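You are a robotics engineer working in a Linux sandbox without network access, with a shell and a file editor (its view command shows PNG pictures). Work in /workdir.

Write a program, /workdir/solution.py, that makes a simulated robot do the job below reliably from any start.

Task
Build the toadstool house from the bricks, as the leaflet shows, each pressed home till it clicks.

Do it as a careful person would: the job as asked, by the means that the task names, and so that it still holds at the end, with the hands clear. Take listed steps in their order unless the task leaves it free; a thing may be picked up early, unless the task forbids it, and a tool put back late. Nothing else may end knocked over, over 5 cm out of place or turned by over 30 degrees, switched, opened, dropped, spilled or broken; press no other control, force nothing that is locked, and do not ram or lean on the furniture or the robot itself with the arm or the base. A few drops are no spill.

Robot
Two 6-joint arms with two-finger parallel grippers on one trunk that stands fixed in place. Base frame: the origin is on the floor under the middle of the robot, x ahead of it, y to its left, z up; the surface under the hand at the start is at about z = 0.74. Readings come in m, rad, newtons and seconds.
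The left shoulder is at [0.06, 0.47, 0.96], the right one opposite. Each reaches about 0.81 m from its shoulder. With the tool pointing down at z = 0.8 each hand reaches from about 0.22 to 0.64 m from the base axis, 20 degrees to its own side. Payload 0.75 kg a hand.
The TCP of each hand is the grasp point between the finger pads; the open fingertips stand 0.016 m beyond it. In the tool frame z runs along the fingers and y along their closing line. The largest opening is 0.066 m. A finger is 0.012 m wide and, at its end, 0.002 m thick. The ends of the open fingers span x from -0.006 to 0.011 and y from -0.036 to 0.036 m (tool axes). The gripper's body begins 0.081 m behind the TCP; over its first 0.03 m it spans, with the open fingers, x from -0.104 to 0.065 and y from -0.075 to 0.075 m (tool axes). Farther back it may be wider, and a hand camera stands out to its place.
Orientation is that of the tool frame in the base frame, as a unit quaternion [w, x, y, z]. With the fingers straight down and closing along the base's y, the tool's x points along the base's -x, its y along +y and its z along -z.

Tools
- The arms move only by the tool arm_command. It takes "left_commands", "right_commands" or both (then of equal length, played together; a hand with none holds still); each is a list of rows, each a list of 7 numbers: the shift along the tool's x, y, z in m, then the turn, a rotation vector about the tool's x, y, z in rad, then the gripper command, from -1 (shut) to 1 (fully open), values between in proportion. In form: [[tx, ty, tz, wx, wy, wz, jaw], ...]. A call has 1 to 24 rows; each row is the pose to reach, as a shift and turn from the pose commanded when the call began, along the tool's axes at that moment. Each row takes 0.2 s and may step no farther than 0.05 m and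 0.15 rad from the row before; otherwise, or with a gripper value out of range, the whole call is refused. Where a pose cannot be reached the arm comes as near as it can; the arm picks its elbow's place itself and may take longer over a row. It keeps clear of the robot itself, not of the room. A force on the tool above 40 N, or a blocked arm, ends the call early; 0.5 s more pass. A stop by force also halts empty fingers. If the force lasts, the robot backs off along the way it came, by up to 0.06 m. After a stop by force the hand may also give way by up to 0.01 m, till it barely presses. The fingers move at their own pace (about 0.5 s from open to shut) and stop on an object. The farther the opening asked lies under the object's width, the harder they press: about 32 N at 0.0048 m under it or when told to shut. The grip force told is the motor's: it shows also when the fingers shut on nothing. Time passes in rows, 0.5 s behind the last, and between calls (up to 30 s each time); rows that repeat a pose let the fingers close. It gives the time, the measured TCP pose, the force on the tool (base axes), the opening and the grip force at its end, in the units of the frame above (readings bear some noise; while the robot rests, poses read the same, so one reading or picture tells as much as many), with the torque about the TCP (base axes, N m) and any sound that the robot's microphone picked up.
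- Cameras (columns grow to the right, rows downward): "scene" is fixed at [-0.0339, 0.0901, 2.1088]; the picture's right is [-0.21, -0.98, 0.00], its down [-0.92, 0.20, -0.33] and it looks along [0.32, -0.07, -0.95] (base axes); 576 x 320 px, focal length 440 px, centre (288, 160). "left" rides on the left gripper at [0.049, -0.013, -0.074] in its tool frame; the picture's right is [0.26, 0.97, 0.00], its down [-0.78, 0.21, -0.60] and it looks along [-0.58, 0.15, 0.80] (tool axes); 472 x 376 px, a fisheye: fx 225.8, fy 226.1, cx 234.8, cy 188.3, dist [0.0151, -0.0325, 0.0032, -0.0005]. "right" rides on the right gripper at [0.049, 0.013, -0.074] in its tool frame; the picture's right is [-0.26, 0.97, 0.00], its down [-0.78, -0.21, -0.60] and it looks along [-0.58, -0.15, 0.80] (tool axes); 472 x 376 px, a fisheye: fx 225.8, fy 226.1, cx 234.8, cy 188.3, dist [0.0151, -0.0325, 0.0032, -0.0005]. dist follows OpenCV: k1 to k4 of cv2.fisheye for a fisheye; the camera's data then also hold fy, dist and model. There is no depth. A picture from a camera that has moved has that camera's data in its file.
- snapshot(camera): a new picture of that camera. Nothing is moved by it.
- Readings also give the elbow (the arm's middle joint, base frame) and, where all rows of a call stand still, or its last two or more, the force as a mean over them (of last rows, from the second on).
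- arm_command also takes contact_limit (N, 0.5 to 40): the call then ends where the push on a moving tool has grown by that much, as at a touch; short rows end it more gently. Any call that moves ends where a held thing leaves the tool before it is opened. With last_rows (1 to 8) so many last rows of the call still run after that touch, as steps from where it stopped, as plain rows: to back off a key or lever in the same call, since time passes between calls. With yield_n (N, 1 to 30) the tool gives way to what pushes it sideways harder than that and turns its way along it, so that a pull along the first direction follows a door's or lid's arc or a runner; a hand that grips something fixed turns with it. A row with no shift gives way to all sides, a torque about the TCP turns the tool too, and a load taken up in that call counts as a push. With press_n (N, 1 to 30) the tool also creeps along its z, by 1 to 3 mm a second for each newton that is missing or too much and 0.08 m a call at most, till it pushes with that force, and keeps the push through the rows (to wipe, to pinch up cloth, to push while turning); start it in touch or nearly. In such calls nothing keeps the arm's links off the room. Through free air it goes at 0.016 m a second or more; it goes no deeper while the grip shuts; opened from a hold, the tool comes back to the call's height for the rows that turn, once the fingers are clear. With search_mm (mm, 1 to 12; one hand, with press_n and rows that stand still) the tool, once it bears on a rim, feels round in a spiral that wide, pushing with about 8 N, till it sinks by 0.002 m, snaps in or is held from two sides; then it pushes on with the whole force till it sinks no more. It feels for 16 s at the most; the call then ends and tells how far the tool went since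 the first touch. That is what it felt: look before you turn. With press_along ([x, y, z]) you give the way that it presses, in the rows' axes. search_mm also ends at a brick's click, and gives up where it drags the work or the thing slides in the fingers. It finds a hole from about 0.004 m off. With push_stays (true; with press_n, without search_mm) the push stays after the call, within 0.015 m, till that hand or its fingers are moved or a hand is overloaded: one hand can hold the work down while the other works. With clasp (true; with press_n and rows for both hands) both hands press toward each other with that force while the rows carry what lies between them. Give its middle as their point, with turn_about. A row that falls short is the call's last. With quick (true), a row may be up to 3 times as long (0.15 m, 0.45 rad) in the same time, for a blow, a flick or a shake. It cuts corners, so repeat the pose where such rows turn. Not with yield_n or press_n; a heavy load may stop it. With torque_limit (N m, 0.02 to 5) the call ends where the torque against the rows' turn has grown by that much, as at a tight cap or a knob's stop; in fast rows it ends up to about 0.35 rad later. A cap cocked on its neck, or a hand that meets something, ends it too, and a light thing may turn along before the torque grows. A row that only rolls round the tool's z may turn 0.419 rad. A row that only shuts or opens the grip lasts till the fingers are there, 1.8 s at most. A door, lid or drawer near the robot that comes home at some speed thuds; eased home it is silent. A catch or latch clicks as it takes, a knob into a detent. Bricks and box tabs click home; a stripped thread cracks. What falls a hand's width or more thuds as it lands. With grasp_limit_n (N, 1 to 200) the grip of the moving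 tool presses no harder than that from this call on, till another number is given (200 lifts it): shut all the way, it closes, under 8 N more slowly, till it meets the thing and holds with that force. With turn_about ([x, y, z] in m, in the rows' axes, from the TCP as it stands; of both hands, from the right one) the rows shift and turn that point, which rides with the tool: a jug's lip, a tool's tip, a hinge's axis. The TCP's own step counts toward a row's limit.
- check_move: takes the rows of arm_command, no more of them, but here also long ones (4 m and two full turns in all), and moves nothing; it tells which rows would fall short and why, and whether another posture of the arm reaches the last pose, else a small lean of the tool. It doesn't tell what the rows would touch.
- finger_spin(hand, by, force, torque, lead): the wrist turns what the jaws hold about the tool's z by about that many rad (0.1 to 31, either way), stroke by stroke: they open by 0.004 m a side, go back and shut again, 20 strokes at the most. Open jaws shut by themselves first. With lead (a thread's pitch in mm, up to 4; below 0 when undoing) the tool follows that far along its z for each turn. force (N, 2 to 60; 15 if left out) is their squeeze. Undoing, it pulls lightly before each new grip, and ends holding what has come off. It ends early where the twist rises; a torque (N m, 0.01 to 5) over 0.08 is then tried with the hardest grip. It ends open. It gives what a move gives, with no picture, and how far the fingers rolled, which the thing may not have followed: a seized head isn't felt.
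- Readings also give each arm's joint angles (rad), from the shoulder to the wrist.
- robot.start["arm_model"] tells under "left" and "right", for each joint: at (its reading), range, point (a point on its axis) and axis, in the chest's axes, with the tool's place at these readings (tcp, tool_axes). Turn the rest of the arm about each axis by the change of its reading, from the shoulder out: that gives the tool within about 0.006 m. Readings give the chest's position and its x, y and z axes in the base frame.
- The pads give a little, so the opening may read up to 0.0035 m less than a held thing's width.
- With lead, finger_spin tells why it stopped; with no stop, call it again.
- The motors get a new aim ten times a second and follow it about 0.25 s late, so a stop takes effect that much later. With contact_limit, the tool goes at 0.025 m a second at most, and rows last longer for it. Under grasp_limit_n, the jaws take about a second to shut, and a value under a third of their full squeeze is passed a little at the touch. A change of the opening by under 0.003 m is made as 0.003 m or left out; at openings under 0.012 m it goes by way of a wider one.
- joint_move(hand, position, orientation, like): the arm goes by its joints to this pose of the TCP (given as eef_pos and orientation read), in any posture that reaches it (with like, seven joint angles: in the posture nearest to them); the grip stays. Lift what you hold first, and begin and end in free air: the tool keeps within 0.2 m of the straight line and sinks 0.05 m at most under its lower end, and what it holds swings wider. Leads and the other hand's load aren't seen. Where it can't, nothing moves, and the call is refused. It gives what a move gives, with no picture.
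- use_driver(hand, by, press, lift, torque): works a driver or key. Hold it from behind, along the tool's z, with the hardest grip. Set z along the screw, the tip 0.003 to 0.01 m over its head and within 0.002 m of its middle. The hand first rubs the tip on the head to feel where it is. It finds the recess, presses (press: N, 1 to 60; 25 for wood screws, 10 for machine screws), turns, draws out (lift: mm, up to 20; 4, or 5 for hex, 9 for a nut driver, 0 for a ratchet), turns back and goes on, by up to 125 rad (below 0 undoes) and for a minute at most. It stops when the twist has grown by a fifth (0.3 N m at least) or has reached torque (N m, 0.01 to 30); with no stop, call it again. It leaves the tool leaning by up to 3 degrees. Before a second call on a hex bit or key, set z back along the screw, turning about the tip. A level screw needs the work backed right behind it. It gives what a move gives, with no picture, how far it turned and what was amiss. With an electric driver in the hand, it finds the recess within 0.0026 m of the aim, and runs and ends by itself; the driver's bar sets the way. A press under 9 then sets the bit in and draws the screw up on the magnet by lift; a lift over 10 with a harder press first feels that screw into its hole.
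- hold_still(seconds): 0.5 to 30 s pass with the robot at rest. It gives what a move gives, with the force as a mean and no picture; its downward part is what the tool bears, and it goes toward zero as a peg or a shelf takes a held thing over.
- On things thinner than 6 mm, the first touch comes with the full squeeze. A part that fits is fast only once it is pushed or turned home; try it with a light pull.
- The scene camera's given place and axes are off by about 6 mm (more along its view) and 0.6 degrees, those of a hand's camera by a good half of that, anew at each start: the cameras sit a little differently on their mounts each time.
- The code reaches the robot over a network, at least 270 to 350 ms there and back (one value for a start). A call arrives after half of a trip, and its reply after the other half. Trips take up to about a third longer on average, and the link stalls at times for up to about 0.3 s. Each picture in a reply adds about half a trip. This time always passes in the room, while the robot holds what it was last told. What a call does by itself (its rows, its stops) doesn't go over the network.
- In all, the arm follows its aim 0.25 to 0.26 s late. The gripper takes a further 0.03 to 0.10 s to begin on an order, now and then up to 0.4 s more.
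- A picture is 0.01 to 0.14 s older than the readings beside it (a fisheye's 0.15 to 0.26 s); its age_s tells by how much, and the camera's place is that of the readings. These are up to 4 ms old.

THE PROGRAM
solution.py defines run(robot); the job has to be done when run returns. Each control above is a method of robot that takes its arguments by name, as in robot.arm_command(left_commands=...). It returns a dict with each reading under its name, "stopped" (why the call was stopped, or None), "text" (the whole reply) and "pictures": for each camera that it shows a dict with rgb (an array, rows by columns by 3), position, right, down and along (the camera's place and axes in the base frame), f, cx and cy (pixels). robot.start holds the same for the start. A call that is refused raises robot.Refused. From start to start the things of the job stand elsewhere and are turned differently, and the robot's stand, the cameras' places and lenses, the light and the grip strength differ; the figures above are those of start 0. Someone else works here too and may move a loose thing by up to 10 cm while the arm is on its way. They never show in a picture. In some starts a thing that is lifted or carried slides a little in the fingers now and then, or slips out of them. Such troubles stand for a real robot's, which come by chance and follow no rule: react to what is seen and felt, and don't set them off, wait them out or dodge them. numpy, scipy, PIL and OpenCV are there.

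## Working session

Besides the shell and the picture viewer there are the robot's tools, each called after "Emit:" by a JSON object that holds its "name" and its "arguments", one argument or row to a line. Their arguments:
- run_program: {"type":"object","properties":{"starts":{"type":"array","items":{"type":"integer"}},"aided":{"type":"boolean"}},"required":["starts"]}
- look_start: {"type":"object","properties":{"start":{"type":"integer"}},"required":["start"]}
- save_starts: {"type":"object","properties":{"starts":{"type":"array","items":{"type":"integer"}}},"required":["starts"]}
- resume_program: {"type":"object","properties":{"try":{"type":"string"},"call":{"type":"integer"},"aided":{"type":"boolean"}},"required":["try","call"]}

Start 0 reads:
time_s: 0.0
left_eef_pos: [0.4469, 0.2776, 0.9816]
left_orientation: [-0.006, 0.001, 1.0, 0.003]
left_wrist_force: [-0.8, -0.8, 0.0]
left_moment: [-0.05, 0.0, -0.04]
left_gripper_width: 0.066
left_finger_force: 0.0
left_joint angles: [0.461, 0.274, 0.0, 1.468, 0.0, 1.412, 0.459]
left_elbow: [0.184, 0.408, 1.2329]
right_eef_pos: [0.3454, -0.077, 0.993]
right_orientation: [-0.004, 0.0, 1.0, -0.006]
right_wrist_force: [0.3, -0.6, 1.1]
right_moment: [0.04, -0.02, 0.0]
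right_gripper_width: 0.066
right_finger_force: 0.2
right_joint angles: [0.942, 0.469, 0.0, 1.127, 0.0, 1.56, 0.942]
right_elbow: [0.171, -0.3167, 1.2008]
chest position: [-0.0, -0.0001, 0.96]
chest axes: [[1.0, -0.0004, 0.0], [0.0004, 1.0, 0.0], [0.0, 0.0, 1.0]]
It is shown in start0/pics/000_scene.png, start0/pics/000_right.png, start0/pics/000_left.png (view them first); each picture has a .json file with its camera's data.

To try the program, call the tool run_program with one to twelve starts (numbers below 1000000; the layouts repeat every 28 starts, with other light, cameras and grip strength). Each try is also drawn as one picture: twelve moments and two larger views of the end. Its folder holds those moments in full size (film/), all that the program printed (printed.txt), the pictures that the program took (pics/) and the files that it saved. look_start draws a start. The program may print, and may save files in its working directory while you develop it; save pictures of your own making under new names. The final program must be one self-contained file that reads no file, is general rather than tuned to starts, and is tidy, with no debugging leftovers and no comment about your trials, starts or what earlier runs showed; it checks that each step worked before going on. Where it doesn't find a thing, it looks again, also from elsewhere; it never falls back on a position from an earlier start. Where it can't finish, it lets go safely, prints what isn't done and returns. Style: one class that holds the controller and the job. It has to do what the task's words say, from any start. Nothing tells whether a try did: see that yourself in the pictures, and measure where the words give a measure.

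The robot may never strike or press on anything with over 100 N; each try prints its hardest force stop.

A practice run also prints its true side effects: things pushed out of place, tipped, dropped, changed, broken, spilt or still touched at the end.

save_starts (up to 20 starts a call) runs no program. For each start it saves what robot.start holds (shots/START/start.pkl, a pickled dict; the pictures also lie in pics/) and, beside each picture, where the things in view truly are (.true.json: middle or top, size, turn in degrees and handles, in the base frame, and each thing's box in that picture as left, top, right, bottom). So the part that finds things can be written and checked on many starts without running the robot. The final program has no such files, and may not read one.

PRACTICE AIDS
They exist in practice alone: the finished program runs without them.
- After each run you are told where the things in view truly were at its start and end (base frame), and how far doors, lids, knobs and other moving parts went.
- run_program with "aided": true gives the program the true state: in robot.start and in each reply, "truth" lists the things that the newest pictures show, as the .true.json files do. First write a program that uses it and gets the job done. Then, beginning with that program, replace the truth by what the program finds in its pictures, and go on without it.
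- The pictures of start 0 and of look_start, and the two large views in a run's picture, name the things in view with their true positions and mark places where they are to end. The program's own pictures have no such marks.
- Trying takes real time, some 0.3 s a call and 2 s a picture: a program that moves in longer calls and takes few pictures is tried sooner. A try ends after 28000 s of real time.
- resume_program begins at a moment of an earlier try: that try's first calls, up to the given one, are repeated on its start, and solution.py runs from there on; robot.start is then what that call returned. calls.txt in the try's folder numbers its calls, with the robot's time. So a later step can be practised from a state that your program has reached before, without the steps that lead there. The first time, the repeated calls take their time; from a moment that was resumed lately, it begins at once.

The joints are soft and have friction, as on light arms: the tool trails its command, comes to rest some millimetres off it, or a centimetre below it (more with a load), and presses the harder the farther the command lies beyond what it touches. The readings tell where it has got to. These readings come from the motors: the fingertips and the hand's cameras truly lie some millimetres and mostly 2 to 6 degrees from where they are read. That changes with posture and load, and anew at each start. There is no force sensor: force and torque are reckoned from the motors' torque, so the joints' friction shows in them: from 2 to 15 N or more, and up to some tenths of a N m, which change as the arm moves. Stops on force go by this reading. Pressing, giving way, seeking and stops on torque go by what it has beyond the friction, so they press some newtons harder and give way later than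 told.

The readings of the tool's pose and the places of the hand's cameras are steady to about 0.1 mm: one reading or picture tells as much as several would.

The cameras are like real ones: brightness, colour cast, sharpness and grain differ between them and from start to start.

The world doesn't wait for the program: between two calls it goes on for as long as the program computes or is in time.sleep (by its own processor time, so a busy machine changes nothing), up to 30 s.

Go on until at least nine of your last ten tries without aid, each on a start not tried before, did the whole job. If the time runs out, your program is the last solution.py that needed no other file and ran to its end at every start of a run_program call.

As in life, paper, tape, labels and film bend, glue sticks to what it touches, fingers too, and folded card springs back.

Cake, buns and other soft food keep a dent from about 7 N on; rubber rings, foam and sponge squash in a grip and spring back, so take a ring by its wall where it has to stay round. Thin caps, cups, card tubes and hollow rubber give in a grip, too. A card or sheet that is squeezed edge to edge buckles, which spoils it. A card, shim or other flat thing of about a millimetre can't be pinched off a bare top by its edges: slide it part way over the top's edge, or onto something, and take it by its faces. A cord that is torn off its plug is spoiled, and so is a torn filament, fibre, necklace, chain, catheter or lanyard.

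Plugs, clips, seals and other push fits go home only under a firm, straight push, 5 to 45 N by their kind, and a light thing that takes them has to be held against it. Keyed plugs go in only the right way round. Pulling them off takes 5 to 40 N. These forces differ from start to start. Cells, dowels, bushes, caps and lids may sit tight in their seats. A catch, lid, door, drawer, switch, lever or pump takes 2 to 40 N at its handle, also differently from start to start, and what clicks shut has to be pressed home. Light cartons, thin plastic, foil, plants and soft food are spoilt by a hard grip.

```bash
cd /workdir; ls -laR . | head -50; cat start0/pics/*.json; nproc; free -g; python3 -c "import cv2, scipy, numpy; print(cv2.__version__, scipy.__version__, numpy.__version__)"
```

```text
.:
total 16
drwxr-xr-x  4 agent agent 4096 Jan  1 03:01 .
drwxr-xr-x 22 root  root  4096 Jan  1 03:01 ..
drwxr-xr-x  2 agent agent 4096 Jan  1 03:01 pics
drwxr-xr-x  3 agent agent 4096 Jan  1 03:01 start0

./pics:
total 8
drwxr-xr-x 2 agent agent 4096 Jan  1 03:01 .
drwxr-xr-x 4 agent agent 4096 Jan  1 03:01 ..

./start0:
total 12
drwxr-xr-x 3 agent agent 4096 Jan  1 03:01 .
drwxr-xr-x 4 agent agent 4096 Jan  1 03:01 ..
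drwxr-xr-x 2 agent agent 4096 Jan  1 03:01 pics

./start0/pics:
total 852
drwxr-xr-x 2 agent agent   4096 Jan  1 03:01 .
drwxr-xr-x 3 agent agent   4096 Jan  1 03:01 ..
-rw-r--r-- 1 agent agent    274 Jan  1  1970 000_left.json
-rw-r--r-- 1 agent agent 286675 Jan  1  1970 000_left.png
-rw-r--r-- 1 agent agent    278 Jan  1  1970 000_right.json
-rw-r--r-- 1 agent agent 290390 Jan  1  1970 000_right.png
-rw-r--r-- 1 agent agent    199 Jan  1  1970 000_scene.json
-rw-r--r-- 1 agent agent 273545 Jan  1  1970 000_scene.png
{"position": [0.3996, 0.2638, 1.0554], "right": [-0.2545, 0.967, 0.0066], "down": [0.7821, 0.2018, 0.5897], "along": [0.5689, 0.1552, -0.8077], "f": 225.8, "cx": 234.8, "cy": 188.3, "fy": 226.1, "dist": [0.0151, -0.0325, 0.0032, -0.0005], "model": "fisheye", "age_s": 0.212}{"position": [0.2967, -0.0628, 1.0676], "right": [0.2563, 0.9665, -0.0139], "down": [0.7795, -0.1982, 0.5942], "along": [0.5716, -0.1632, -0.8041], "f": 225.8, "cx": 234.8, "cy": 188.3, "fy": 226.1, "dist": [0.0151, -0.0325, 0.0032, -0.0005], "model": "fisheye", "age_s": 0.196}{"position": [-0.0339, 0.0901, 2.1088], "right": [-0.215, -0.9766, 0.0], "down": [-0.9229, 0.2032, -0.3269], "along": [0.3193, -0.0703, -0.9451], "f": 439.6, "cx": 288.0, "cy": 160.0, "age_s": 0.051}2
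               total        used        free      shared  buff/cache   available
Mem:               3           0           3           0           0           3
Swap:              0           0           0
4.12.0 1.16.1 2.3.5
```

View /workdir/start0/pics/000_scene.png

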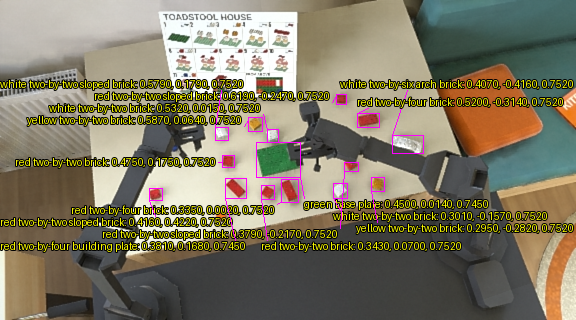

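View /workdir/start0/pics/000_right.png

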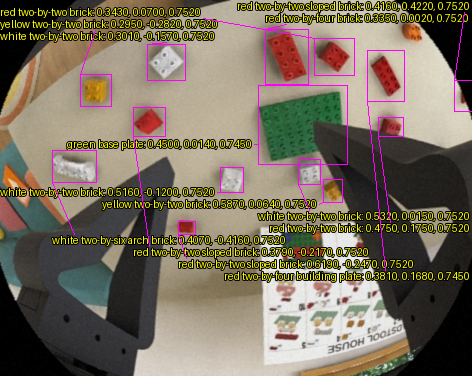

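View /workdir/start0/pics/000_left.png

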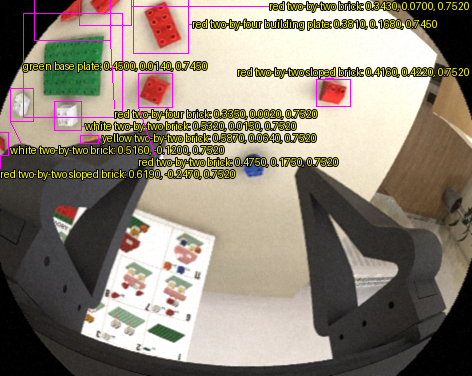

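Emit:
{"name": "save_starts", "arguments": {
  "starts": [0,1,2,3,4,5,6,7,8,9,10,11,12,13,14,15,16,17,18,19]
}}

```text
shots/0: start.pkl, pics/000_scene.true.json, pics/000_right.true.json, pics/000_left.true.json
shots/1: start.pkl, pics/000_scene.true.json, pics/000_right.true.json, pics/000_left.true.json
shots/2: start.pkl, pics/000_scene.true.json, pics/000_right.true.json, pics/000_left.true.json
shots/3: start.pkl, pics/000_scene.true.json, pics/000_right.true.json, pics/000_left.true.json
shots/4: start.pkl, pics/000_scene.true.json, pics/000_right.true.json, pics/000_left.true.json
shots/5: start.pkl, pics/000_scene.true.json, pics/000_right.true.json, pics/000_left.true.json
shots/6: start.pkl, pics/000_scene.true.json, pics/000_right.true.json, pics/000_left.true.json
shots/7: start.pkl, pics/000_scene.true.json, pics/000_right.true.json, pics/000_left.true.json
shots/8: start.pkl, pics/000_scene.true.json, pics/000_right.true.json, pics/000_left.true.json
shots/9: start.pkl, pics/000_scene.true.json, pics/000_right.true.json, pics/000_left.true.json
shots/10: start.pkl, pics/000_scene.true.json, pics/000_right.true.json, pics/000_left.true.json
shots/11: start.pkl, pics/000_scene.true.json, pics/000_right.true.json, pics/000_left.true.json
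shots/12: start.pkl, pics/000_scene.true.json, pics/000_right.true.json, pics/000_left.true.json
shots/13: start.pkl, pics/000_scene.true.json, pics/000_right.true.json, pics/000_left.true.json
shots/14: start.pkl, pics/000_scene.true.json, pics/000_right.true.json, pics/000_left.true.json
shots/15: start.pkl, pics/000_scene.true.json, pics/000_right.true.json, pics/000_left.true.json
shots/16: start.pkl, pics/000_scene.true.json, pics/000_right.true.json, pics/000_left.true.json
shots/17: start.pkl, pics/000_scene.true.json, pics/000_right.true.json, pics/000_left.true.json
shots/18: start.pkl, pics/000_scene.true.json, pics/000_right.true.json, pics/000_left.true.json
shots/19: start.pkl, pics/000_scene.true.json, pics/000_right.true.json, pics/000_left.true.json
```

Emit:
{"name": "save_starts", "arguments": {
  "starts": [20,21,22,23,24,25,26,27]
}}

```text
shots/20: start.pkl, pics/000_scene.true.json, pics/000_right.true.json, pics/000_left.true.json
shots/21: start.pkl, pics/000_scene.true.json, pics/000_right.true.json, pics/000_left.true.json
shots/22: start.pkl, pics/000_scene.true.json, pics/000_right.true.json, pics/000_left.true.json
shots/23: start.pkl, pics/000_scene.true.json, pics/000_right.true.json, pics/000_left.true.json
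shots/24: start.pkl, pics/000_scene.true.json, pics/000_right.true.json, pics/000_left.true.json
shots/25: start.pkl, pics/000_scene.true.json, pics/000_right.true.json, pics/000_left.true.json
shots/26: start.pkl, pics/000_scene.true.json, pics/000_right.true.json, pics/000_left.true.json
shots/27: start.pkl, pics/000_scene.true.json, pics/000_right.true.json, pics/000_left.true.json
```

```bash
cd /workdir; ls -R shots/0; cat shots/0/pics/000_scene.true.json; python3 -c "
import pickle
d=pickle.load(open('shots/0/start.pkl','rb'))
for k,v in d.items():
    if k=='pictures':
        for c,p in v.items(): print(c,{a:(b if a!='rgb' else b.shape) for a,b in p.items()})
    else: print(k,':',v)
"
python3 -c "
from PIL import Image
im=Image.open('shots/0/pics/000_scene.png'); im.resize((1728,960),Image.LANCZOS).save('/tmp/a.png')
"
```

```text
shots/0:
pics
start.pkl

shots/0/pics:
000_left.json
000_left.png
000_left.true.json
000_right.json
000_right.png
000_right.true.json
000_scene.json
000_scene.png
000_scene.true.json
{"time_s": 0.0, "things": [{"name": "green base plate", "centre": [0.45, 0.014, 0.745], "size": [0.128, 0.096, 0.011], "yaw": -88.0, "tilt": 0, "foot_top_z": [0.74, 0.751], "box": [256, 142, 300, 177]}, {"name": "white two-by-two brick", "centre": [0.516, -0.12, 0.752], "size": [0.032, 0.032, 0.023], "yaw": 61.0, "tilt": 0, "foot_top_z": [0.74, 0.763]}, {"name": "white two-by-two brick", "centre": [0.301, -0.157, 0.752], "size": [0.032, 0.032, 0.023], "yaw": 113.0, "tilt": 0, "foot_top_z": [0.74, 0.763], "box": [333, 183, 347, 198]}, {"name": "yellow two-by-two brick", "centre": [0.295, -0.282, 0.752], "size": [0.032, 0.032, 0.023], "yaw": 61.0, "tilt": 0, "foot_top_z": [0.74, 0.763], "box": [371, 177, 384, 191]}, {"name": "yellow two-by-two brick", "centre":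 [0.587, 0.064, 0.752], "size": [0.032, 0.032, 0.023], "yaw": -63.0, "tilt": 0, "foot_top_z": [0.74, 0.763], "box": [248, 117, 262, 131]}, {"name": "white two-by-six arch brick", "centre": [0.407, -0.416, 0.752], "size": [0.096, 0.032, 0.023], "yaw": -120.0, "tilt": 0, "foot_top_z": [0.74, 0.763], "box": [392, 135, 423, 153]}, {"name": "red two-by-four brick", "centre": [0.335, 0.002, 0.752], "size": [0.064, 0.032, 0.023], "yaw": 12.0, "tilt": 0, "foot_top_z": [0.74, 0.763], "box": [281, 179, 298, 202]}, {"name": "red two-by-four brick", "centre": [0.52, -0.314, 0.752], "size": [0.064, 0.032, 0.023], "yaw": 89.0, "tilt": 0, "foot_top_z": [0.74, 0.763], "box": [357, 113, 379, 127]}, {"name": "white two-by-two brick", "centre": [0.532, 0.015, 0.752], "size": [0.032, 0.032, 0.023], "yaw": -176.0, "tilt": 0, "foot_top_z": [0.74, 0.763], "box": [267, 129, 278, 142]}, {"name": "red two-by-two brick", "centre": [0.475, 0.175, 0.752], "size": [0.032, 0.032, 0.023], "yaw": 73.0, "tilt": 0, "foot_top_z": [0.74, 0.763], "box": [222, 155, 234, 167]}, {"name": "red two-by-two sloped brick", "centre": [0.416, 0.422, 0.752], "size": [0.032, 0.032, 0.023], "yaw": 8.0, "tilt": 0, "foot_top_z": [0.74, 0.763], "box": [149, 188, 162, 200]}, {"name": "red two-by-two sloped brick", "centre": [0.379, -0.217, 0.752], "size": [0.032, 0.032, 0.023], "yaw": 18.0, "tilt": 0, "foot_top_z": [0.74, 0.763], "box": [344, 162, 358, 171]}, {"name": "red two-by-two brick", "centre": [0.343, 0.07, 0.752], "size": [0.032, 0.032, 0.023], "yaw": -44.0, "tilt": 0, "foot_top_z": [0.74, 0.763], "box": [261, 185, 274, 199]}, {"name": "red two-by-two sloped brick", "centre": [0.619, -0.247, 0.752], "size": [0.032, 0.032, 0.023], "yaw": -17.0, "tilt": 0, "foot_top_z": [0.74, 0.763], "box": [336, 94, 346, 104]}, {"name":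 "white two-by-two sloped brick", "centre": [0.579, 0.179, 0.752], "size": [0.032, 0.032, 0.023], "yaw": -78.0, "tilt": 0, "foot_top_z": [0.74, 0.763], "box": [215, 127, 228, 140]}, {"name": "red two-by-four building plate", "centre": [0.381, 0.168, 0.745], "size": [0.064, 0.032, 0.011], "yaw": -147.0, "tilt": 0, "foot_top_z": [0.74, 0.751], "box": [225, 178, 246, 198]}]}stopped : None
text : time_s: 0.0
left_eef_pos: [0.4469, 0.2776, 0.9816]
left_orientation: [-0.006, 0.001, 1.0, 0.003]
left_wrist_force: [-0.8, -0.8, 0.0]
left_moment: [-0.05, 0.0, -0.04]
left_gripper_width: 0.066
left_finger_force: 0.0
left_joint angles: [0.461, 0.274, 0.0, 1.468, 0.0, 1.412, 0.459]
left_elbow: [0.184, 0.408, 1.2329]
right_eef_pos: [0.3454, -0.077, 0.993]
right_orientation: [-0.004, 0.0, 1.0, -0.006]
right_wrist_force: [0.3, -0.6, 1.1]
right_moment: [0.04, -0.02, 0.0]
right_gripper_width: 0.066
right_finger_force: 0.2
right_joint angles: [0.942, 0.469, 0.0, 1.127, 0.0, 1.56, 0.942]
right_elbow: [0.171, -0.3167, 1.2008]
chest position: [-0.0, -0.0001, 0.96]
chest axes: [[1.0, -0.0004, 0.0], [0.0004, 1.0, 0.0], [0.0, 0.0, 1.0]]
time_s : 0.0
left_eef_pos : [0.4469, 0.2776, 0.9816]
left_orientation : [-0.006, 0.001, 1.0, 0.003]
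left_wrist_force : [-0.8, -0.8, 0.0]
left_moment : [-0.05, 0.0, -0.04]
left_gripper_width : 0.066
left_finger_force : 0.0
left_joint angles : [0.461, 0.274, 0.0, 1.468, 0.0, 1.412, 0.459]
left_elbow : [0.184, 0.408, 1.2329]
right_eef_pos : [0.3454, -0.077, 0.993]
right_orientation : [-0.004, 0.0, 1.0, -0.006]
right_wrist_force : [0.3, -0.6, 1.1]
right_moment : [0.04, -0.02, 0.0]
right_gripper_width : 0.066
right_finger_force : 0.2
right_joint angles : [0.942, 0.469, 0.0, 1.127, 0.0, 1.56, 0.942]
right_elbow : [0.171, -0.3167, 1.2008]
chest position : [-0.0, -0.0001, 0.96]
chest axes : [[1.0, -0.0004, 0.0], [0.0004, 1.0, 0.0], [0.0, 0.0, 1.0]]
scene {'position': array([-0.0339,  0.0901,  2.1088]), 'right': array([-0.215 , -0.9766,  0.    ]), 'down': array([-0.9229,  0.2032, -0.3269]), 'along': array([ 0.3193, -0.0703, -0.9451]), 'f': 439.6, 'cx': 288.0, 'cy': 160.0, 'age_s': 0.051, 'rgb': (320, 576, 3)}
right {'position': array([ 0.2967, -0.0628,  1.0676]), 'right': array([ 0.2563,  0.9665, -0.0139]), 'down': array([ 0.7795, -0.1982,  0.5942]), 'along': array([ 0.5716, -0.1632, -0.8041]), 'f': 225.8, 'cx': 234.8, 'cy': 188.3, 'fy': 226.1, 'dist': array([ 0.0151, -0.0325,  0.0032, -0.0005]), 'model': 'fisheye', 'age_s': 0.196, 'rgb': (376, 472, 3)}
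left {'position': array([0.3996, 0.2638, 1.0554]), 'right': array([-0.2545,  0.967 ,  0.0066]), 'down': array([0.7821, 0.2018, 0.5897]), 'along': array([ 0.5689,  0.1552, -0.8077]), 'f': 225.8, 'cx': 234.8, 'cy': 188.3, 'fy': 226.1, 'dist': array([ 0.0151, -0.0325,  0.0032, -0.0005]), 'model': 'fisheye', 'age_s': 0.212, 'rgb': (376, 472, 3)}
arm_model : {'left': {'at': [0.46077, 0.27454, 0.0, 1.46835, 0.0007, 1.4118, 0.45867], 'range': [[-3.05433, 3.05433], [-1.81514, 1.22173], [0.0, 0.0], [0.03491, 3.10669], [-3.05433, 3.05433], [-1.8326, 2.19911], [-3.05433, 3.05433]], 'point': [[0.06, 0.47, -0.048], [0.06, 0.47, 0.0], [0.06, 0.47, 0.0], [0.1842, 0.4084, 0.2726], [0.3607, 0.3208, 0.2383], [0.449, 0.277, 0.2212], [0.4477, 0.2775, 0.1165]], 'axis': [[0.0, 0.0, -1.0], [0.4446, 0.8957, 0.0], [0.0, 0.0, 0.0], [0.4446, 0.8957, 0.0], [-0.8825, 0.438, 0.1713], [0.4445, 0.8958, -0.0007], [0.0122, -0.0052, 0.9999]], 'slides': [False, False, False, False, False, False, False], 'tcp': [0.4466, 0.278, 0.0215], 'tool_axes': [[-0.9999, 0.001, 0.0114], [0.0011, 1.0, 0.0052], [-0.0114, 0.0052, -0.9999]]}, 'right': {'at': [0.94265, 0.46932, 0.0, 1.12748, 0.00017, 1.55945, 0.94178], 'range': [[-3.05433, 3.05433], [-1.81514, 1.22173], [0.0, 0.0], [0.03491, 3.10669], [-3.05433, 3.05433], [-1.8326, 2.19911], [-3.05433, 3.05433]], 'point': [[0.06, -0.47, -0.0481], [0.06, -0.47, 0.0], [0.06, -0.47, 0.0], [0.1709, -0.3172, 0.2406], [0.2884, -0.1555, 0.2354], [0.3472, -0.0746, 0.2328], [0.3463, -0.0758, 0.1281]], 'axis': [[0.0, 0.0, 1.0], [-0.8091, 0.5877, 0.0], [0.0, 0.0, 0.0], [-0.8091, 0.5877, 0.0], [0.5875, 0.8088, -0.0261], [-0.8091, 0.5877, 0.0002], [-0.0089, -0.0119, -0.9999]], 'slides': [False, False, False, False, False, False, False], 'tcp': [0.3455, -0.077, 0.0331], 'tool_axes': [[-1.0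, 0.0, 0.0081], [-0.0001, 0.9999, -0.0119], [-0.0081, -0.0119, -0.9999]]}}
```

View /tmp/a.png

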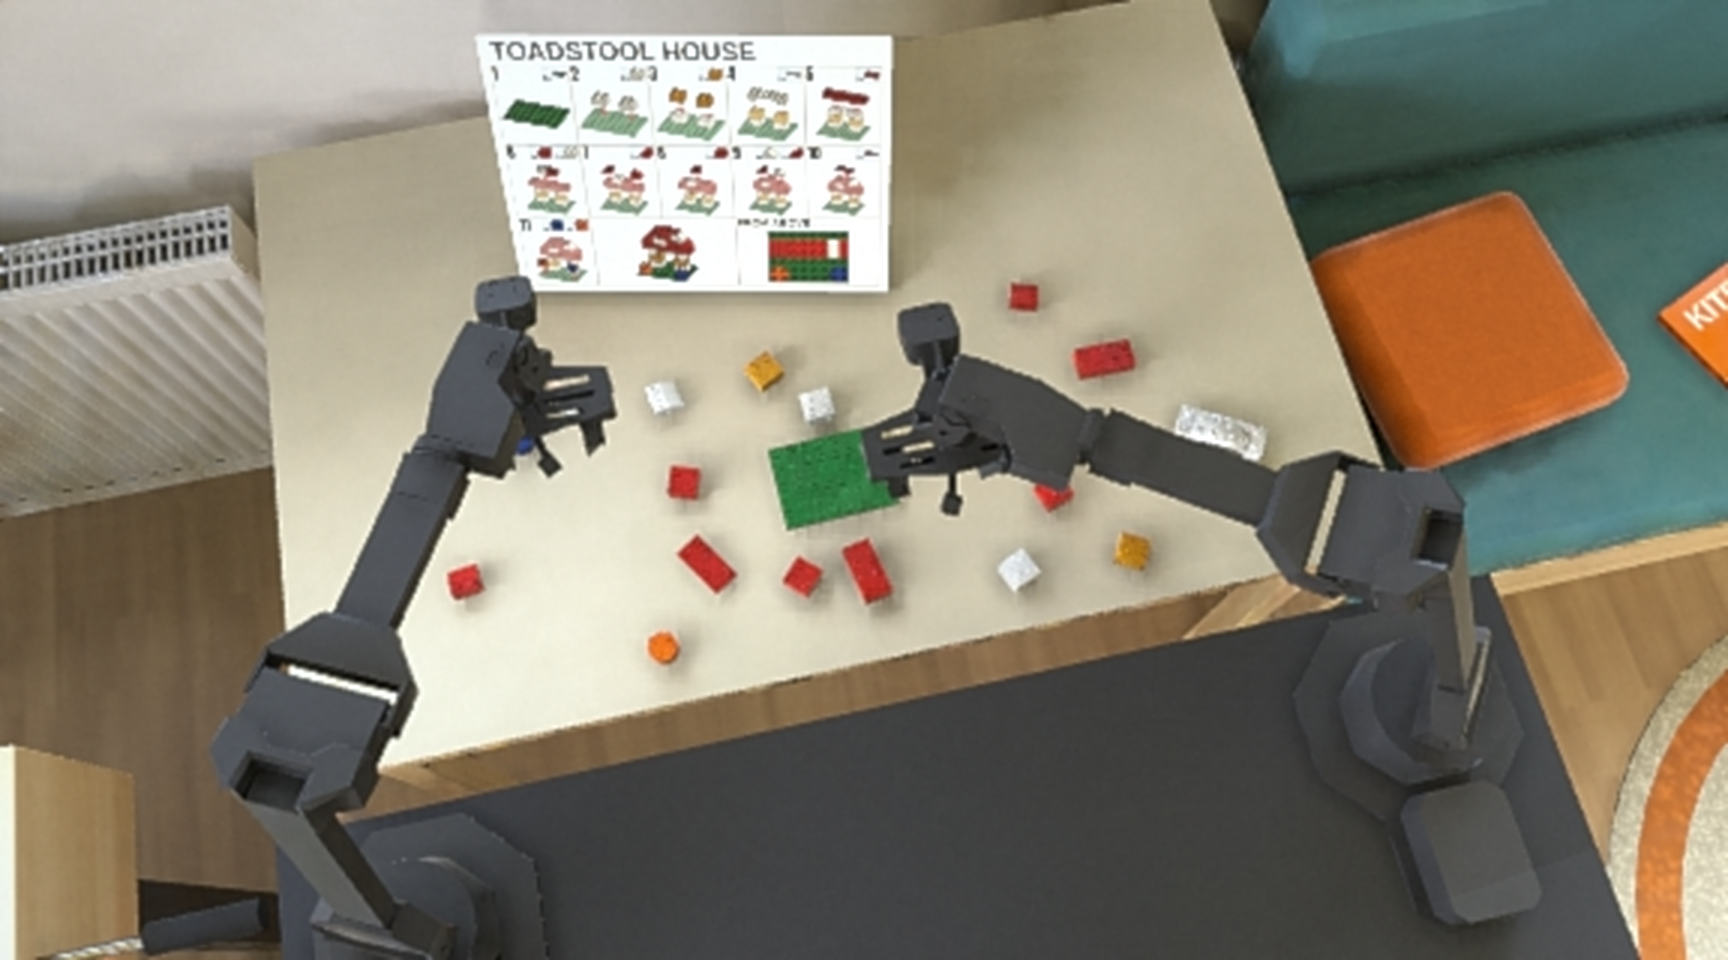

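```bash
cd /workdir; python3 -c "
from PIL import Image
for k in range(3):
    W=Image.new('RGB',(576*3,320*4))
    for i in range(12):
        s=k*12+i
        if s<28: W.paste(Image.open(f'shots/{s}/pics/000_scene.png'),((i%3)*576,(i//3)*320))
    W.save(f'/tmp/m{k}.png')
"
python3 -c "
import json,collections
for s in range(28):
    th={}
    for c in ['scene','left','right']:
        for t in json.load(open(f'shots/{s}/pics/000_{c}.true.json'))['things']:
            th[(t['name'],tuple(t['centre']))]=t
    c=collections.Counter(k[0] for k in th)
    print(s,len(th),[ (t['centre'],t['yaw']) for t in th.values() if 'base' in t['name']], sorted(c.items()) if s<4 else '')
"
```

```text
0 16 [([0.45, 0.014, 0.745], -88.0)] [('green base plate', 1), ('red two-by-four brick', 2), ('red two-by-four building plate', 1), ('red two-by-two brick', 2), ('red two-by-two sloped brick', 3), ('white two-by-six arch brick', 1), ('white two-by-two brick', 3), ('white two-by-two sloped brick', 1), ('yellow two-by-two brick', 2)]
1 16 [([0.379, -0.073, 0.745], -12.0)] [('green base plate', 1), ('red two-by-four brick', 2), ('red two-by-four building plate', 1), ('red two-by-two brick', 2), ('red two-by-two sloped brick', 3), ('white two-by-six arch brick', 1), ('white two-by-two brick', 3), ('white two-by-two sloped brick', 1), ('yellow two-by-two brick', 2)]
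2 16 [([0.427, -0.008, 0.745], -73.0)] [('green base plate', 1), ('red two-by-four brick', 2), ('red two-by-four building plate', 1), ('red two-by-two brick', 2), ('red two-by-two sloped brick', 3), ('white two-by-six arch brick', 1), ('white two-by-two brick', 3), ('white two-by-two sloped brick', 1), ('yellow two-by-two brick', 2)]
3 16 [([0.503, 0.017, 0.745], -43.0)] [('green base plate', 1), ('red two-by-four brick', 2), ('red two-by-four building plate', 1), ('red two-by-two brick', 2), ('red two-by-two sloped brick', 3), ('white two-by-six arch brick', 1), ('white two-by-two brick', 3), ('white two-by-two sloped brick', 1), ('yellow two-by-two brick', 2)]
4 16 [([0.529, 0.091, 0.745], -85.0)] 
5 16 [([0.414, 0.056, 0.745], 41.0)] 
6 16 [([0.534, 0.014, 0.745], 88.0)] 
7 16 [([0.463, 0.066, 0.745], -90.0)] 
8 16 [([0.367, -0.037, 0.745], -17.0)] 
9 16 [([0.443, 0.045, 0.745], -165.0)] 
10 16 [([0.397, 0.103, 0.745], 3.0)] 
11 16 [([0.516, 0.029, 0.745], 173.0)] 
12 16 [([0.584, 0.091, 0.745], -86.0)] 
13 16 [([0.56, 0.068, 0.745], -67.0)] 
14 16 [([0.446, 0.036, 0.745], -90.0)] 
15 16 [([0.494, 0.017, 0.745], -143.0)] 
16 16 [([0.321, -0.119, 0.745], -150.0)] 
17 16 [([0.511, -0.018, 0.745], 43.0)] 
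18 16 [([0.629, -0.137, 0.745], -86.0)] 
19 16 [([0.437, -0.057, 0.745], -164.0)] 
20 16 [([0.396, 0.28, 0.745], -108.0)] 
21 16 [([0.624, 0.112, 0.745], -138.0)] 
22 16 [([0.518, 0.038, 0.745], -31.0)] 
23 16 [([0.505, -0.055, 0.745], 10.0)] 
24 16 [([0.561, 0.038, 0.745], -90.0)] 
25 16 [([0.524, -0.068, 0.745], 1.0)] 
26 16 [([0.435, 0.072, 0.745], -151.0)] 
27 16 [([0.385, -0.056, 0.745], 83.0)] 
```

View /tmp/m0.png

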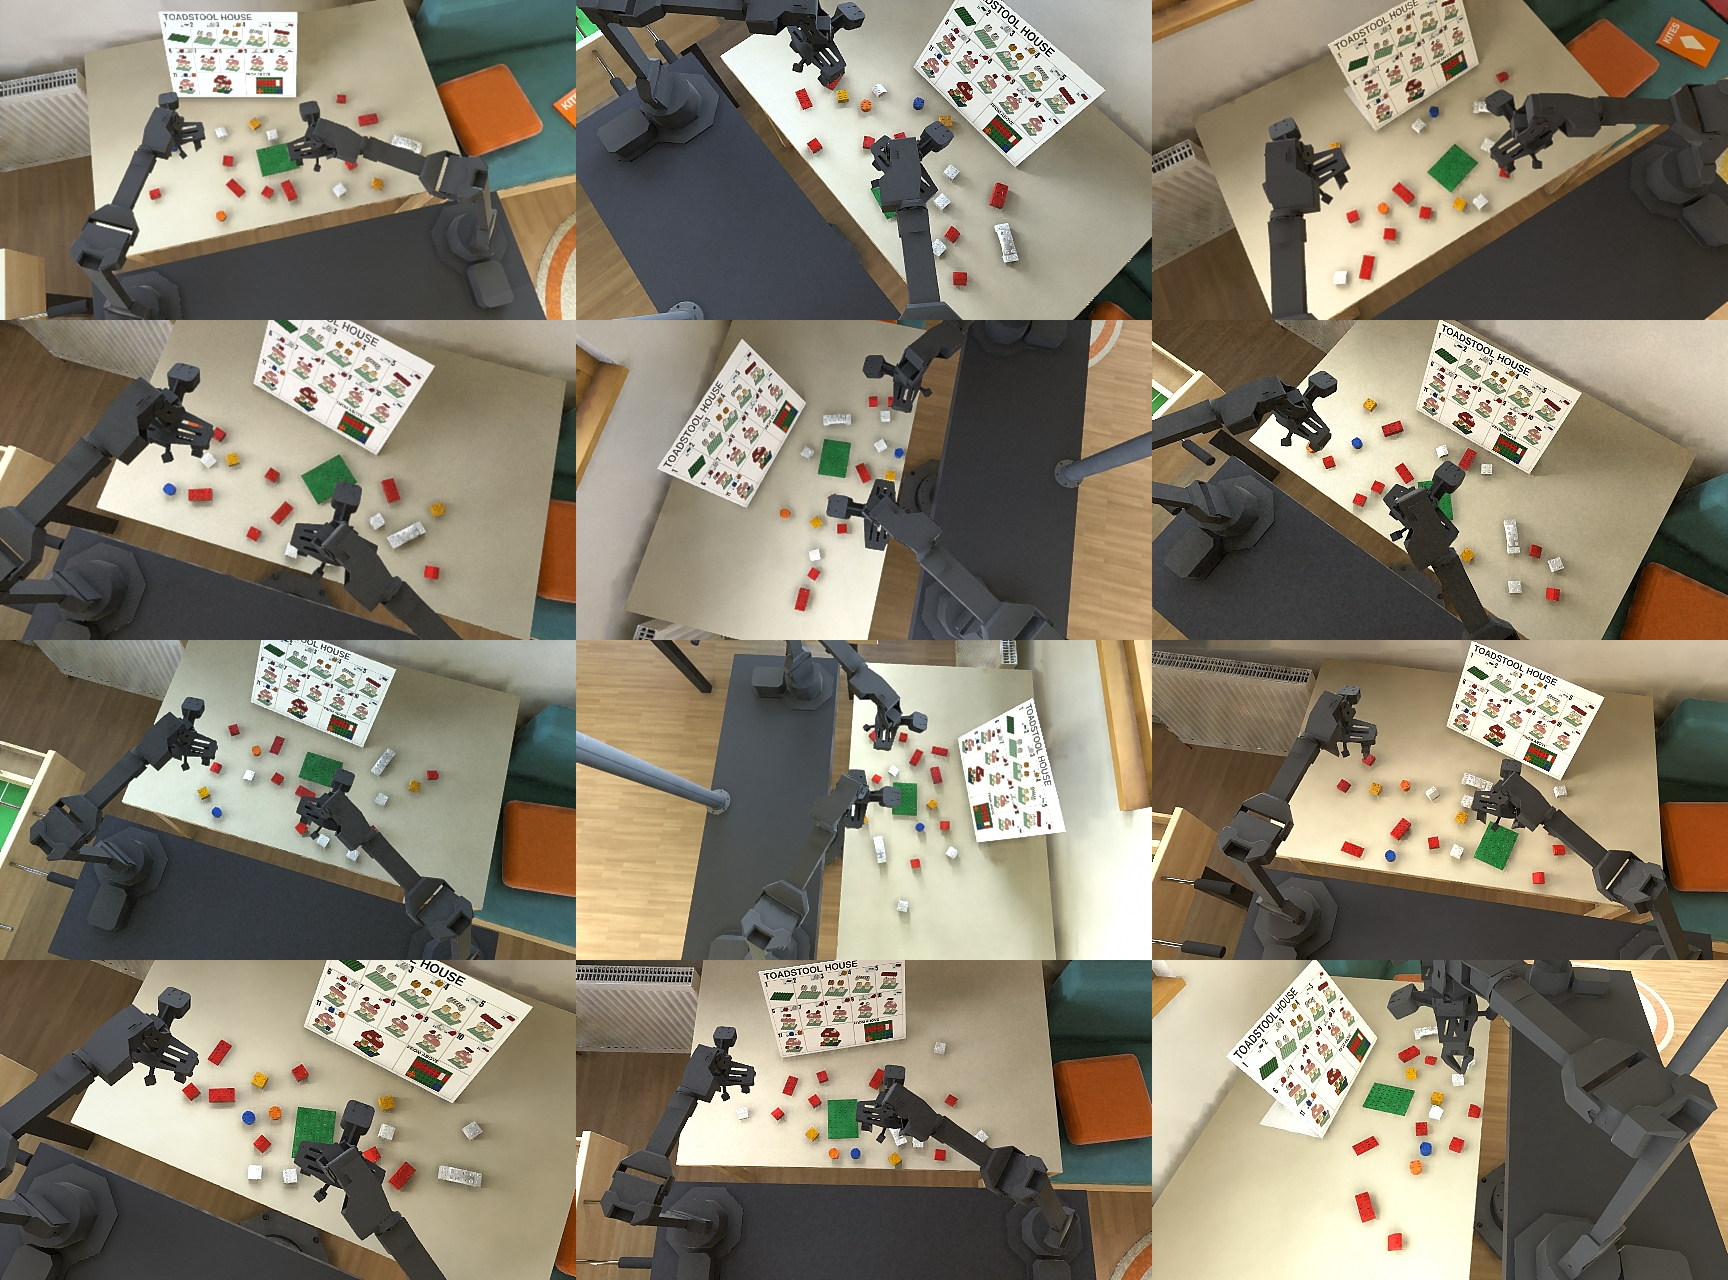

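View /tmp/m1.png

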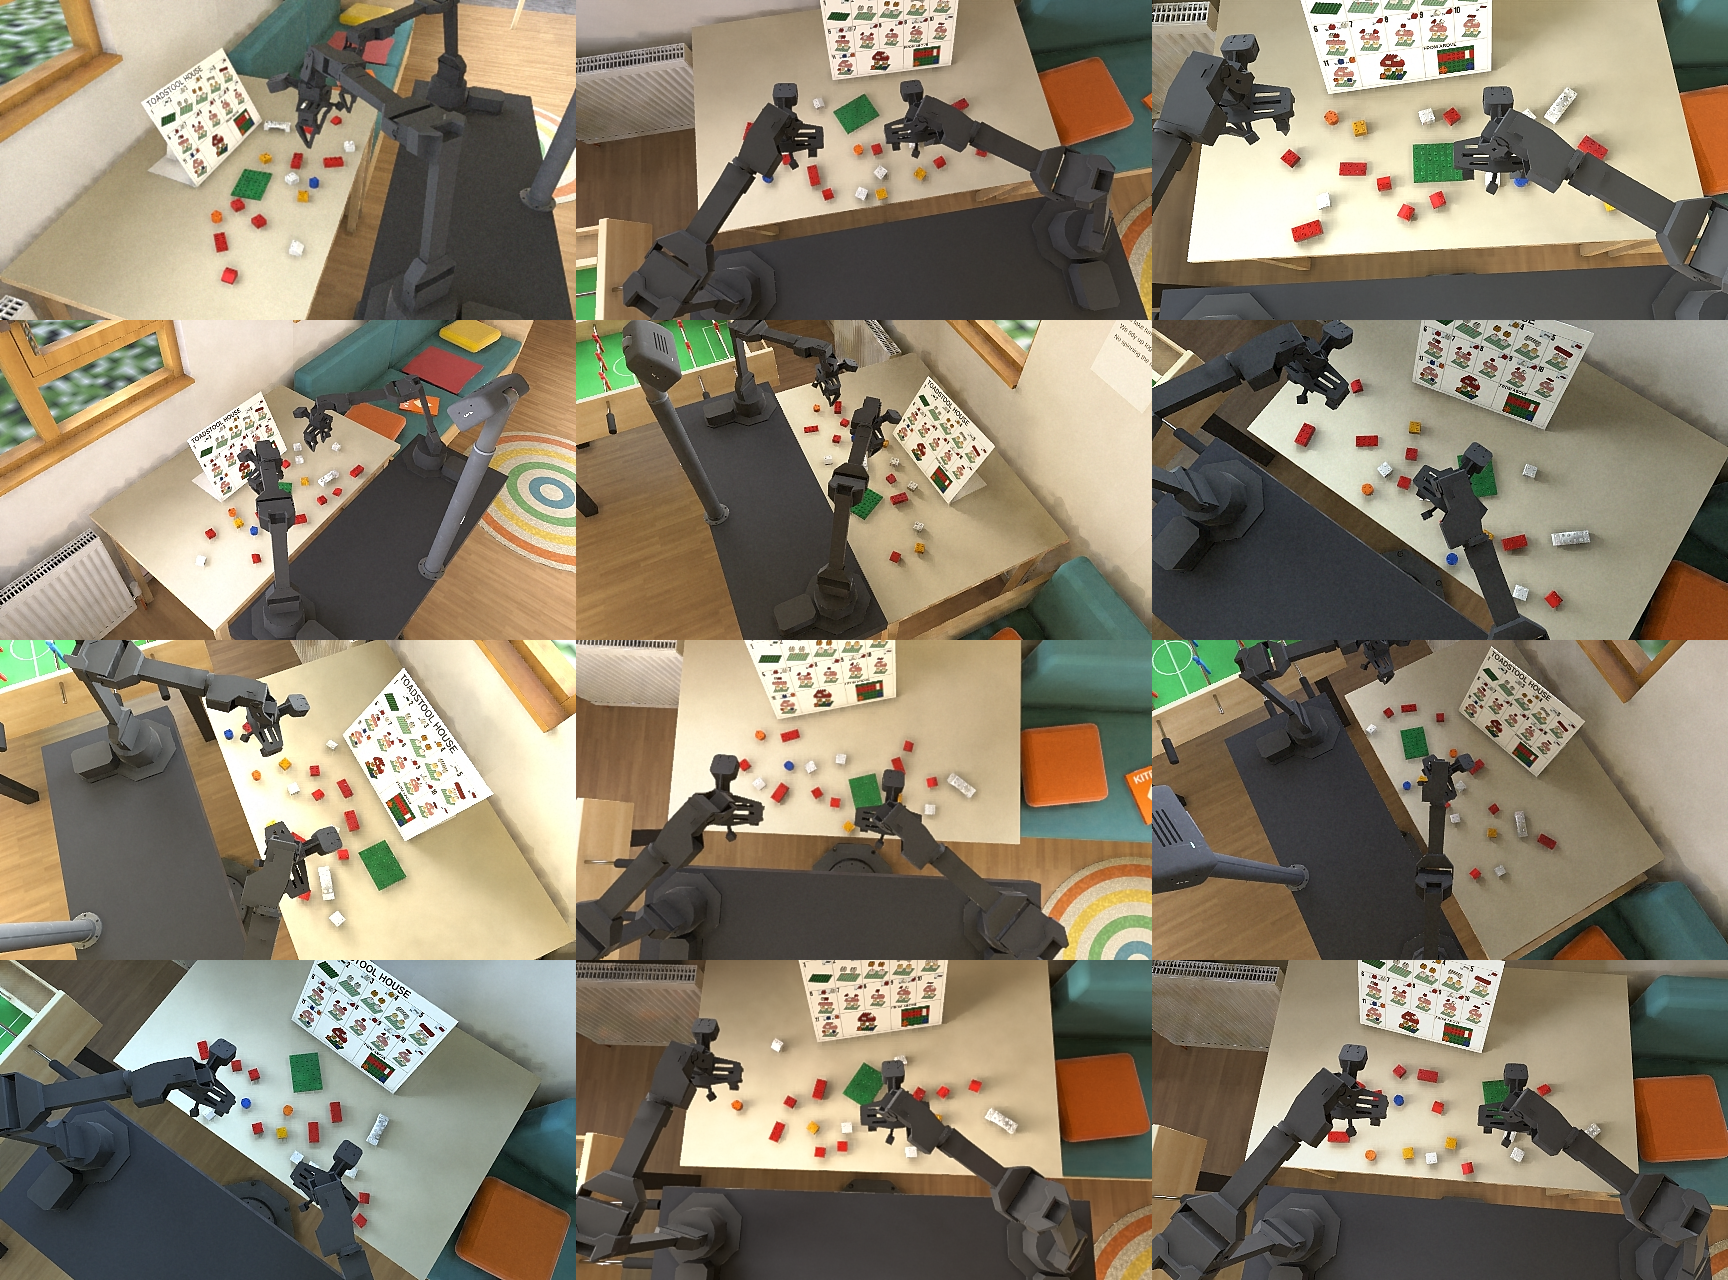

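Emit:
{"name": "look_start", "arguments": {
  "start": 14
}}

```text
time_s: 0.0
left_eef_pos: [0.4318, 0.3481, 1.0275]
left_orientation: [-0.005, 0.0, 1.0, 0.002]
left_wrist_force: [-0.4, 0.0, -0.2]
left_moment: [-0.03, 0.0, 0.01]
left_gripper_width: 0.0659
left_finger_force: 0.0
left_joint angles: [0.318, 0.119, 0.0, 1.531, 0.0, 1.504, 0.316]
left_elbow: [0.1499, 0.4401, 1.251]
right_eef_pos: [0.3495, -0.054, 0.9762]
right_orientation: [-0.003, 0.0, 1.0, -0.006]
right_wrist_force: [-0.2, 0.7, 0.0]
right_moment: [-0.02, 0.02, 0.0]
right_gripper_width: 0.0659
right_finger_force: 0.1
right_joint angles: [0.963, 0.56, 0.0, 1.031, 0.0, 1.564, 0.962]
right_elbow: [0.18, -0.2981, 1.1821]
chest position: [-0.0001, -0.0001, 0.9601]
chest axes: [[1.0, -0.0004, 0.0], [0.0004, 1.0, 0.0], [0.0, 0.0, 1.0]]
pictures: runs/003_start14/pics/000_scene.png, runs/003_start14/pics/000_right.png, runs/003_start14/pics/000_left.png
```

```bash
cd /workdir; python3 -c "
import json,collections,pickle,numpy as np
for s in range(28):
    th={}
    for c in ['scene','left','right']:
        for t in json.load(open(f'shots/{s}/pics/000_{c}.true.json'))['things']:
            th[(t['name'],tuple(t['centre']))]=t
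    d=pickle.load(open(f'shots/{s}/start.pkl','rb'))
    P=np.array([t['centre'] for t in th.values()])
    p=d['pictures']['scene']
    print(s,'x',P[:,0].min(),P[:,0].max(),'y',P[:,1].min(),P[:,1].max(),'z',set(t['foot_top_z'][0] for t in th.values()),'L',d['left_eef_pos'],'R',d['right_eef_pos'],'chest',d['chest position'],'cam',p['position'],p['f'],p['rgb'].shape, d['pictures']['left']['f'], d['pictures']['left']['rgb'].shape, d['arm_model']['left']['point'][1], d['left_gripper_width'])
"; ls /workdir /workdir/pics
```

```text
0 x 0.295 0.619 y -0.416 0.422 z {0.74} L [0.4469, 0.2776, 0.9816] R [0.3454, -0.077, 0.993] chest [-0.0, -0.0001, 0.96] cam [-0.0339  0.0901  2.1088] 439.6 (320, 576, 3) 225.8 (376, 472, 3) [0.06, 0.47, 0.0] 0.066
1 x 0.285 0.62 y -0.349 0.325 z {0.74} L [0.3611, 0.2123, 1.021] R [0.3421, -0.0892, 0.9726] chest [0.0001, 0.0002, 0.9598] cam [ 0.1496 -0.2035  1.7455] 377.2 (320, 576, 3) 225.8 (376, 472, 3) [0.06, 0.47, 0.0] 0.0659
2 x 0.294 0.665 y -0.323 0.419 z {0.74} L [0.4255, 0.3234, 1.065] R [0.282, -0.0682, 1.0333] chest [0.0001, -0.0001, 0.9599] cam [0.1183 0.2367 1.7902] 368.1 (320, 576, 3) 225.8 (376, 472, 3) [0.06, 0.47, 0.0] 0.0659
3 x 0.284 0.537 y -0.309 0.357 z {0.74} L [0.4002, 0.32, 1.0587] R [0.2893, -0.0127, 1.0074] chest [-0.0, 0.0001, 0.9601] cam [0.2248 0.0512 1.7745] 376.0 (320, 576, 3) 225.8 (376, 472, 3) [0.06, 0.47, 0.0] 0.066
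4 x 0.329 0.623 y -0.159 0.557 z {0.74} L [0.3456, 0.288, 1.0129] R [0.3492, -0.0574, 0.9932] chest [-0.0001, -0.0, 0.9599] cam [0.3665 0.3719 1.7676] 308.3 (320, 576, 3) 225.8 (376, 472, 3) [0.06, 0.47, 0.0] 0.0659
5 x 0.286 0.582 y -0.367 0.415 z {0.74} L [0.3219, 0.3383, 1.0232] R [0.2903, -0.0018, 1.057] chest [0.0, -0.0, 0.96] cam [ 0.2155 -0.1099  1.8043] 359.8 (320, 576, 3) 225.8 (376, 472, 3) [0.06, 0.47, 0.0] 0.0661
6 x 0.289 0.622 y -0.346 0.361 z {0.74} L [0.3569, 0.3339, 1.0577] R [0.2869, -0.042, 1.0468] chest [-0.0001, 0.0001, 0.9598] cam [ 0.0326 -0.0302  2.1419] 439.6 (320, 576, 3) 225.8 (376, 472, 3) [0.06, 0.47, 0.0] 0.0661
7 x 0.307 0.642 y -0.327 0.319 z {0.74} L [0.3612, 0.2104, 0.9753] R [0.2885, -0.0287, 1.0211] chest [-0.0001, 0.0, 0.9601] cam [ 0.3233 -0.1699  1.7842] 275.6 (320, 576, 3) 225.8 (376, 472, 3) [0.06, 0.47, 0.0] 0.0659
8 x 0.283 0.597 y -0.224 0.464 z {0.74} L [0.4515, 0.3746, 1.0538] R [0.3532, -0.0179, 0.9745] chest [-0.0, -0.0001, 0.96] cam [-0.0688  0.0765  2.03  ] 439.6 (320, 576, 3) 225.8 (376, 472, 3) [0.06, 0.47, 0.0] 0.0659
9 x 0.302 0.6 y -0.315 0.367 z {0.74} L [0.4148, 0.3603, 0.9726] R [0.3526, -0.0238, 0.9776] chest [-0.0, 0.0001, 0.9599] cam [0.2574 0.0327 1.8088] 439.6 (320, 576, 3) 225.8 (376, 472, 3) [0.06, 0.47, 0.0] 0.0661
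10 x 0.27 0.646 y -0.332 0.42 z {0.74} L [0.3986, 0.378, 1.0138] R [0.2898, -0.0153, 1.0547] chest [-0.0001, 0.0001, 0.9601] cam [0.0284 0.0381 2.0955] 439.6 (320, 576, 3) 225.8 (376, 472, 3) [0.06, 0.47, 0.0] 0.066
11 x 0.264 0.542 y -0.3 0.438 z {0.74} L [0.3043, 0.1812, 1.0791] R [0.3942, -0.1391, 0.9735] chest [0.0001, 0.0, 0.9601] cam [0.2747 0.6856 1.5288] 355.0 (320, 576, 3) 225.8 (376, 472, 3) [0.06, 0.47, 0.0] 0.066
12 x 0.34 0.618 y -0.399 0.435 z {0.74} L [0.3622, 0.2097, 1.0528] R [0.3396, -0.0991, 0.9764] chest [-0.0001, 0.0, 0.9598] cam [0.1461 1.0257 1.6287] 439.6 (320, 576, 3) 225.8 (376, 472, 3) [0.06, 0.47, 0.0] 0.0659
13 x 0.274 0.615 y -0.317 0.431 z {0.74} L [0.3476, 0.2334, 1.0727] R [0.3504, -0.0498, 0.9999] chest [-0.0001, -0.0001, 0.9601] cam [0.1092 0.1051 1.8198] 343.2 (320, 576, 3) 225.8 (376, 472, 3) [0.06, 0.47, 0.0] 0.0659
14 x 0.295 0.58 y -0.361 0.393 z {0.74} L [0.4318, 0.3481, 1.0275] R [0.3495, -0.054, 0.9762] chest [-0.0001, -0.0001, 0.9601] cam [0.1273 0.0584 1.7552] 436.3 (320, 576, 3) 225.8 (376, 472, 3) [0.06, 0.47, 0.0] 0.0659
15 x 0.29 0.597 y -0.365 0.467 z {0.74} L [0.3725, 0.1898, 0.9909] R [0.3972, -0.1294, 0.9735] chest [0.0, -0.0001, 0.9602] cam [-0.3606  0.937   2.1667] 439.6 (320, 576, 3) 225.8 (376, 472, 3) [0.06, 0.47, 0.0] 0.066
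16 x 0.271 0.526 y -0.387 0.397 z {0.74} L [0.312, 0.1683, 1.0578] R [0.3472, -0.0693, 1.019] chest [0.0001, 0.0001, 0.9599] cam [-0.0834 -0.9639  2.1826] 439.6 (320, 576, 3) 225.8 (376, 472, 3) [0.06, 0.47, 0.0] 0.066
17 x 0.308 0.603 y -0.37 0.457 z {0.74} L [0.3949, 0.3375, 1.0234] R [0.3533, -0.0149, 0.9844] chest [-0.0, -0.0, 0.96] cam [ 0.2251 -0.0836  1.8056] 379.4 (320, 576, 3) 225.8 (376, 472, 3) [0.06, 0.47, 0.0] 0.0659
18 x 0.36 0.655 y -0.228 0.473 z {0.74} L [0.4129, 0.2577, 0.9975] R [0.3471, -0.0705, 1.0179] chest [0.0, 0.0, 0.9601] cam [ 0.3109 -0.1604  1.7586] 324.3 (320, 576, 3) 225.8 (376, 472, 3) [0.06, 0.47, 0.0] 0.066
19 x 0.324 0.629 y -0.379 0.363 z {0.74} L [0.3457, 0.2363, 1.0702] R [0.3387, -0.1033, 1.0096] chest [0.0, 0.0001, 0.9599] cam [ 0.3302 -0.0527  1.8098] 314.7 (320, 576, 3) 225.8 (376, 472, 3) [0.06, 0.47, 0.0] 0.0659
20 x 0.271 0.639 y -0.321 0.447 z {0.74} L [0.3693, 0.4215, 1.0608] R [0.3541, 0.0074, 0.9823] chest [0.0001, -0.0002, 0.9601] cam [ 0.1823 -0.296   2.1393] 372.9 (320, 576, 3) 225.8 (376, 472, 3) [0.06, 0.47, 0.0] 0.066
21 x 0.331 0.624 y -0.286 0.435 z {0.74} L [0.3549, 0.2219, 0.9988] R [0.3324, -0.1207, 0.981] chest [-0.0003, -0.0002, 0.96] cam [ 0.2998 -0.0493  1.7788] 331.3 (320, 576, 3) 225.8 (376, 472, 3) [0.06, 0.47, 0.0] 0.066
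22 x 0.295 0.645 y -0.398 0.334 z {0.74} L [0.429, 0.3848, 1.0229] R [0.3521, -0.0362, 1.0116] chest [0.0001, 0.0001, 0.96] cam [0.2018 0.0167 1.8352] 347.0 (320, 576, 3) 225.8 (376, 472, 3) [0.06, 0.47, 0.0] 0.0659
23 x 0.277 0.572 y -0.323 0.533 z {0.74} L [0.3311, 0.2989, 1.0724] R [0.3513, -0.0391, 0.9985] chest [-0.0001, -0.0, 0.9601] cam [0.1463 0.1087 1.8275] 355.9 (320, 576, 3) 225.8 (376, 472, 3) [0.06, 0.47, 0.0] 0.066
24 x 0.377 0.736 y -0.306 0.392 z {0.74} L [0.3853, 0.2218, 1.0115] R [0.3474, -0.068, 0.9982] chest [0.0001, -0.0001, 0.96] cam [ 0.3529 -0.145   1.7565] 307.7 (320, 576, 3) 225.8 (376, 472, 3) [0.06, 0.47, 0.0] 0.066
25 x 0.301 0.642 y -0.346 0.388 z {0.74} L [0.4147, 0.2817, 0.9712] R [0.2855, -0.0513, 1.0605] chest [-0.0001, 0.0001, 0.96] cam [0.0067 0.696  1.8772] 439.6 (320, 576, 3) 225.8 (376, 472, 3) [0.06, 0.47, 0.0] 0.066
26 x 0.296 0.694 y -0.388 0.431 z {0.74} L [0.3619, 0.2103, 1.0519] R [0.3422, -0.0885, 0.9845] chest [0.0, 0.0001, 0.96] cam [ 0.2196 -0.0831  1.8143] 439.6 (320, 576, 3) 225.8 (376, 472, 3) [0.06, 0.47, 0.0] 0.066
27 x 0.276 0.537 y -0.342 0.452 z {0.74} L [0.4242, 0.3341, 1.0566] R [0.3477, -0.0648, 0.9751] chest [-0.0001, 0.0, 0.9599] cam [-0.042   0.0201  2.0797] 439.6 (320, 576, 3) 225.8 (376, 472, 3) [0.06, 0.47, 0.0] 0.0659
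/workdir:
pics
runs
shots
start0

/workdir/pics:
```

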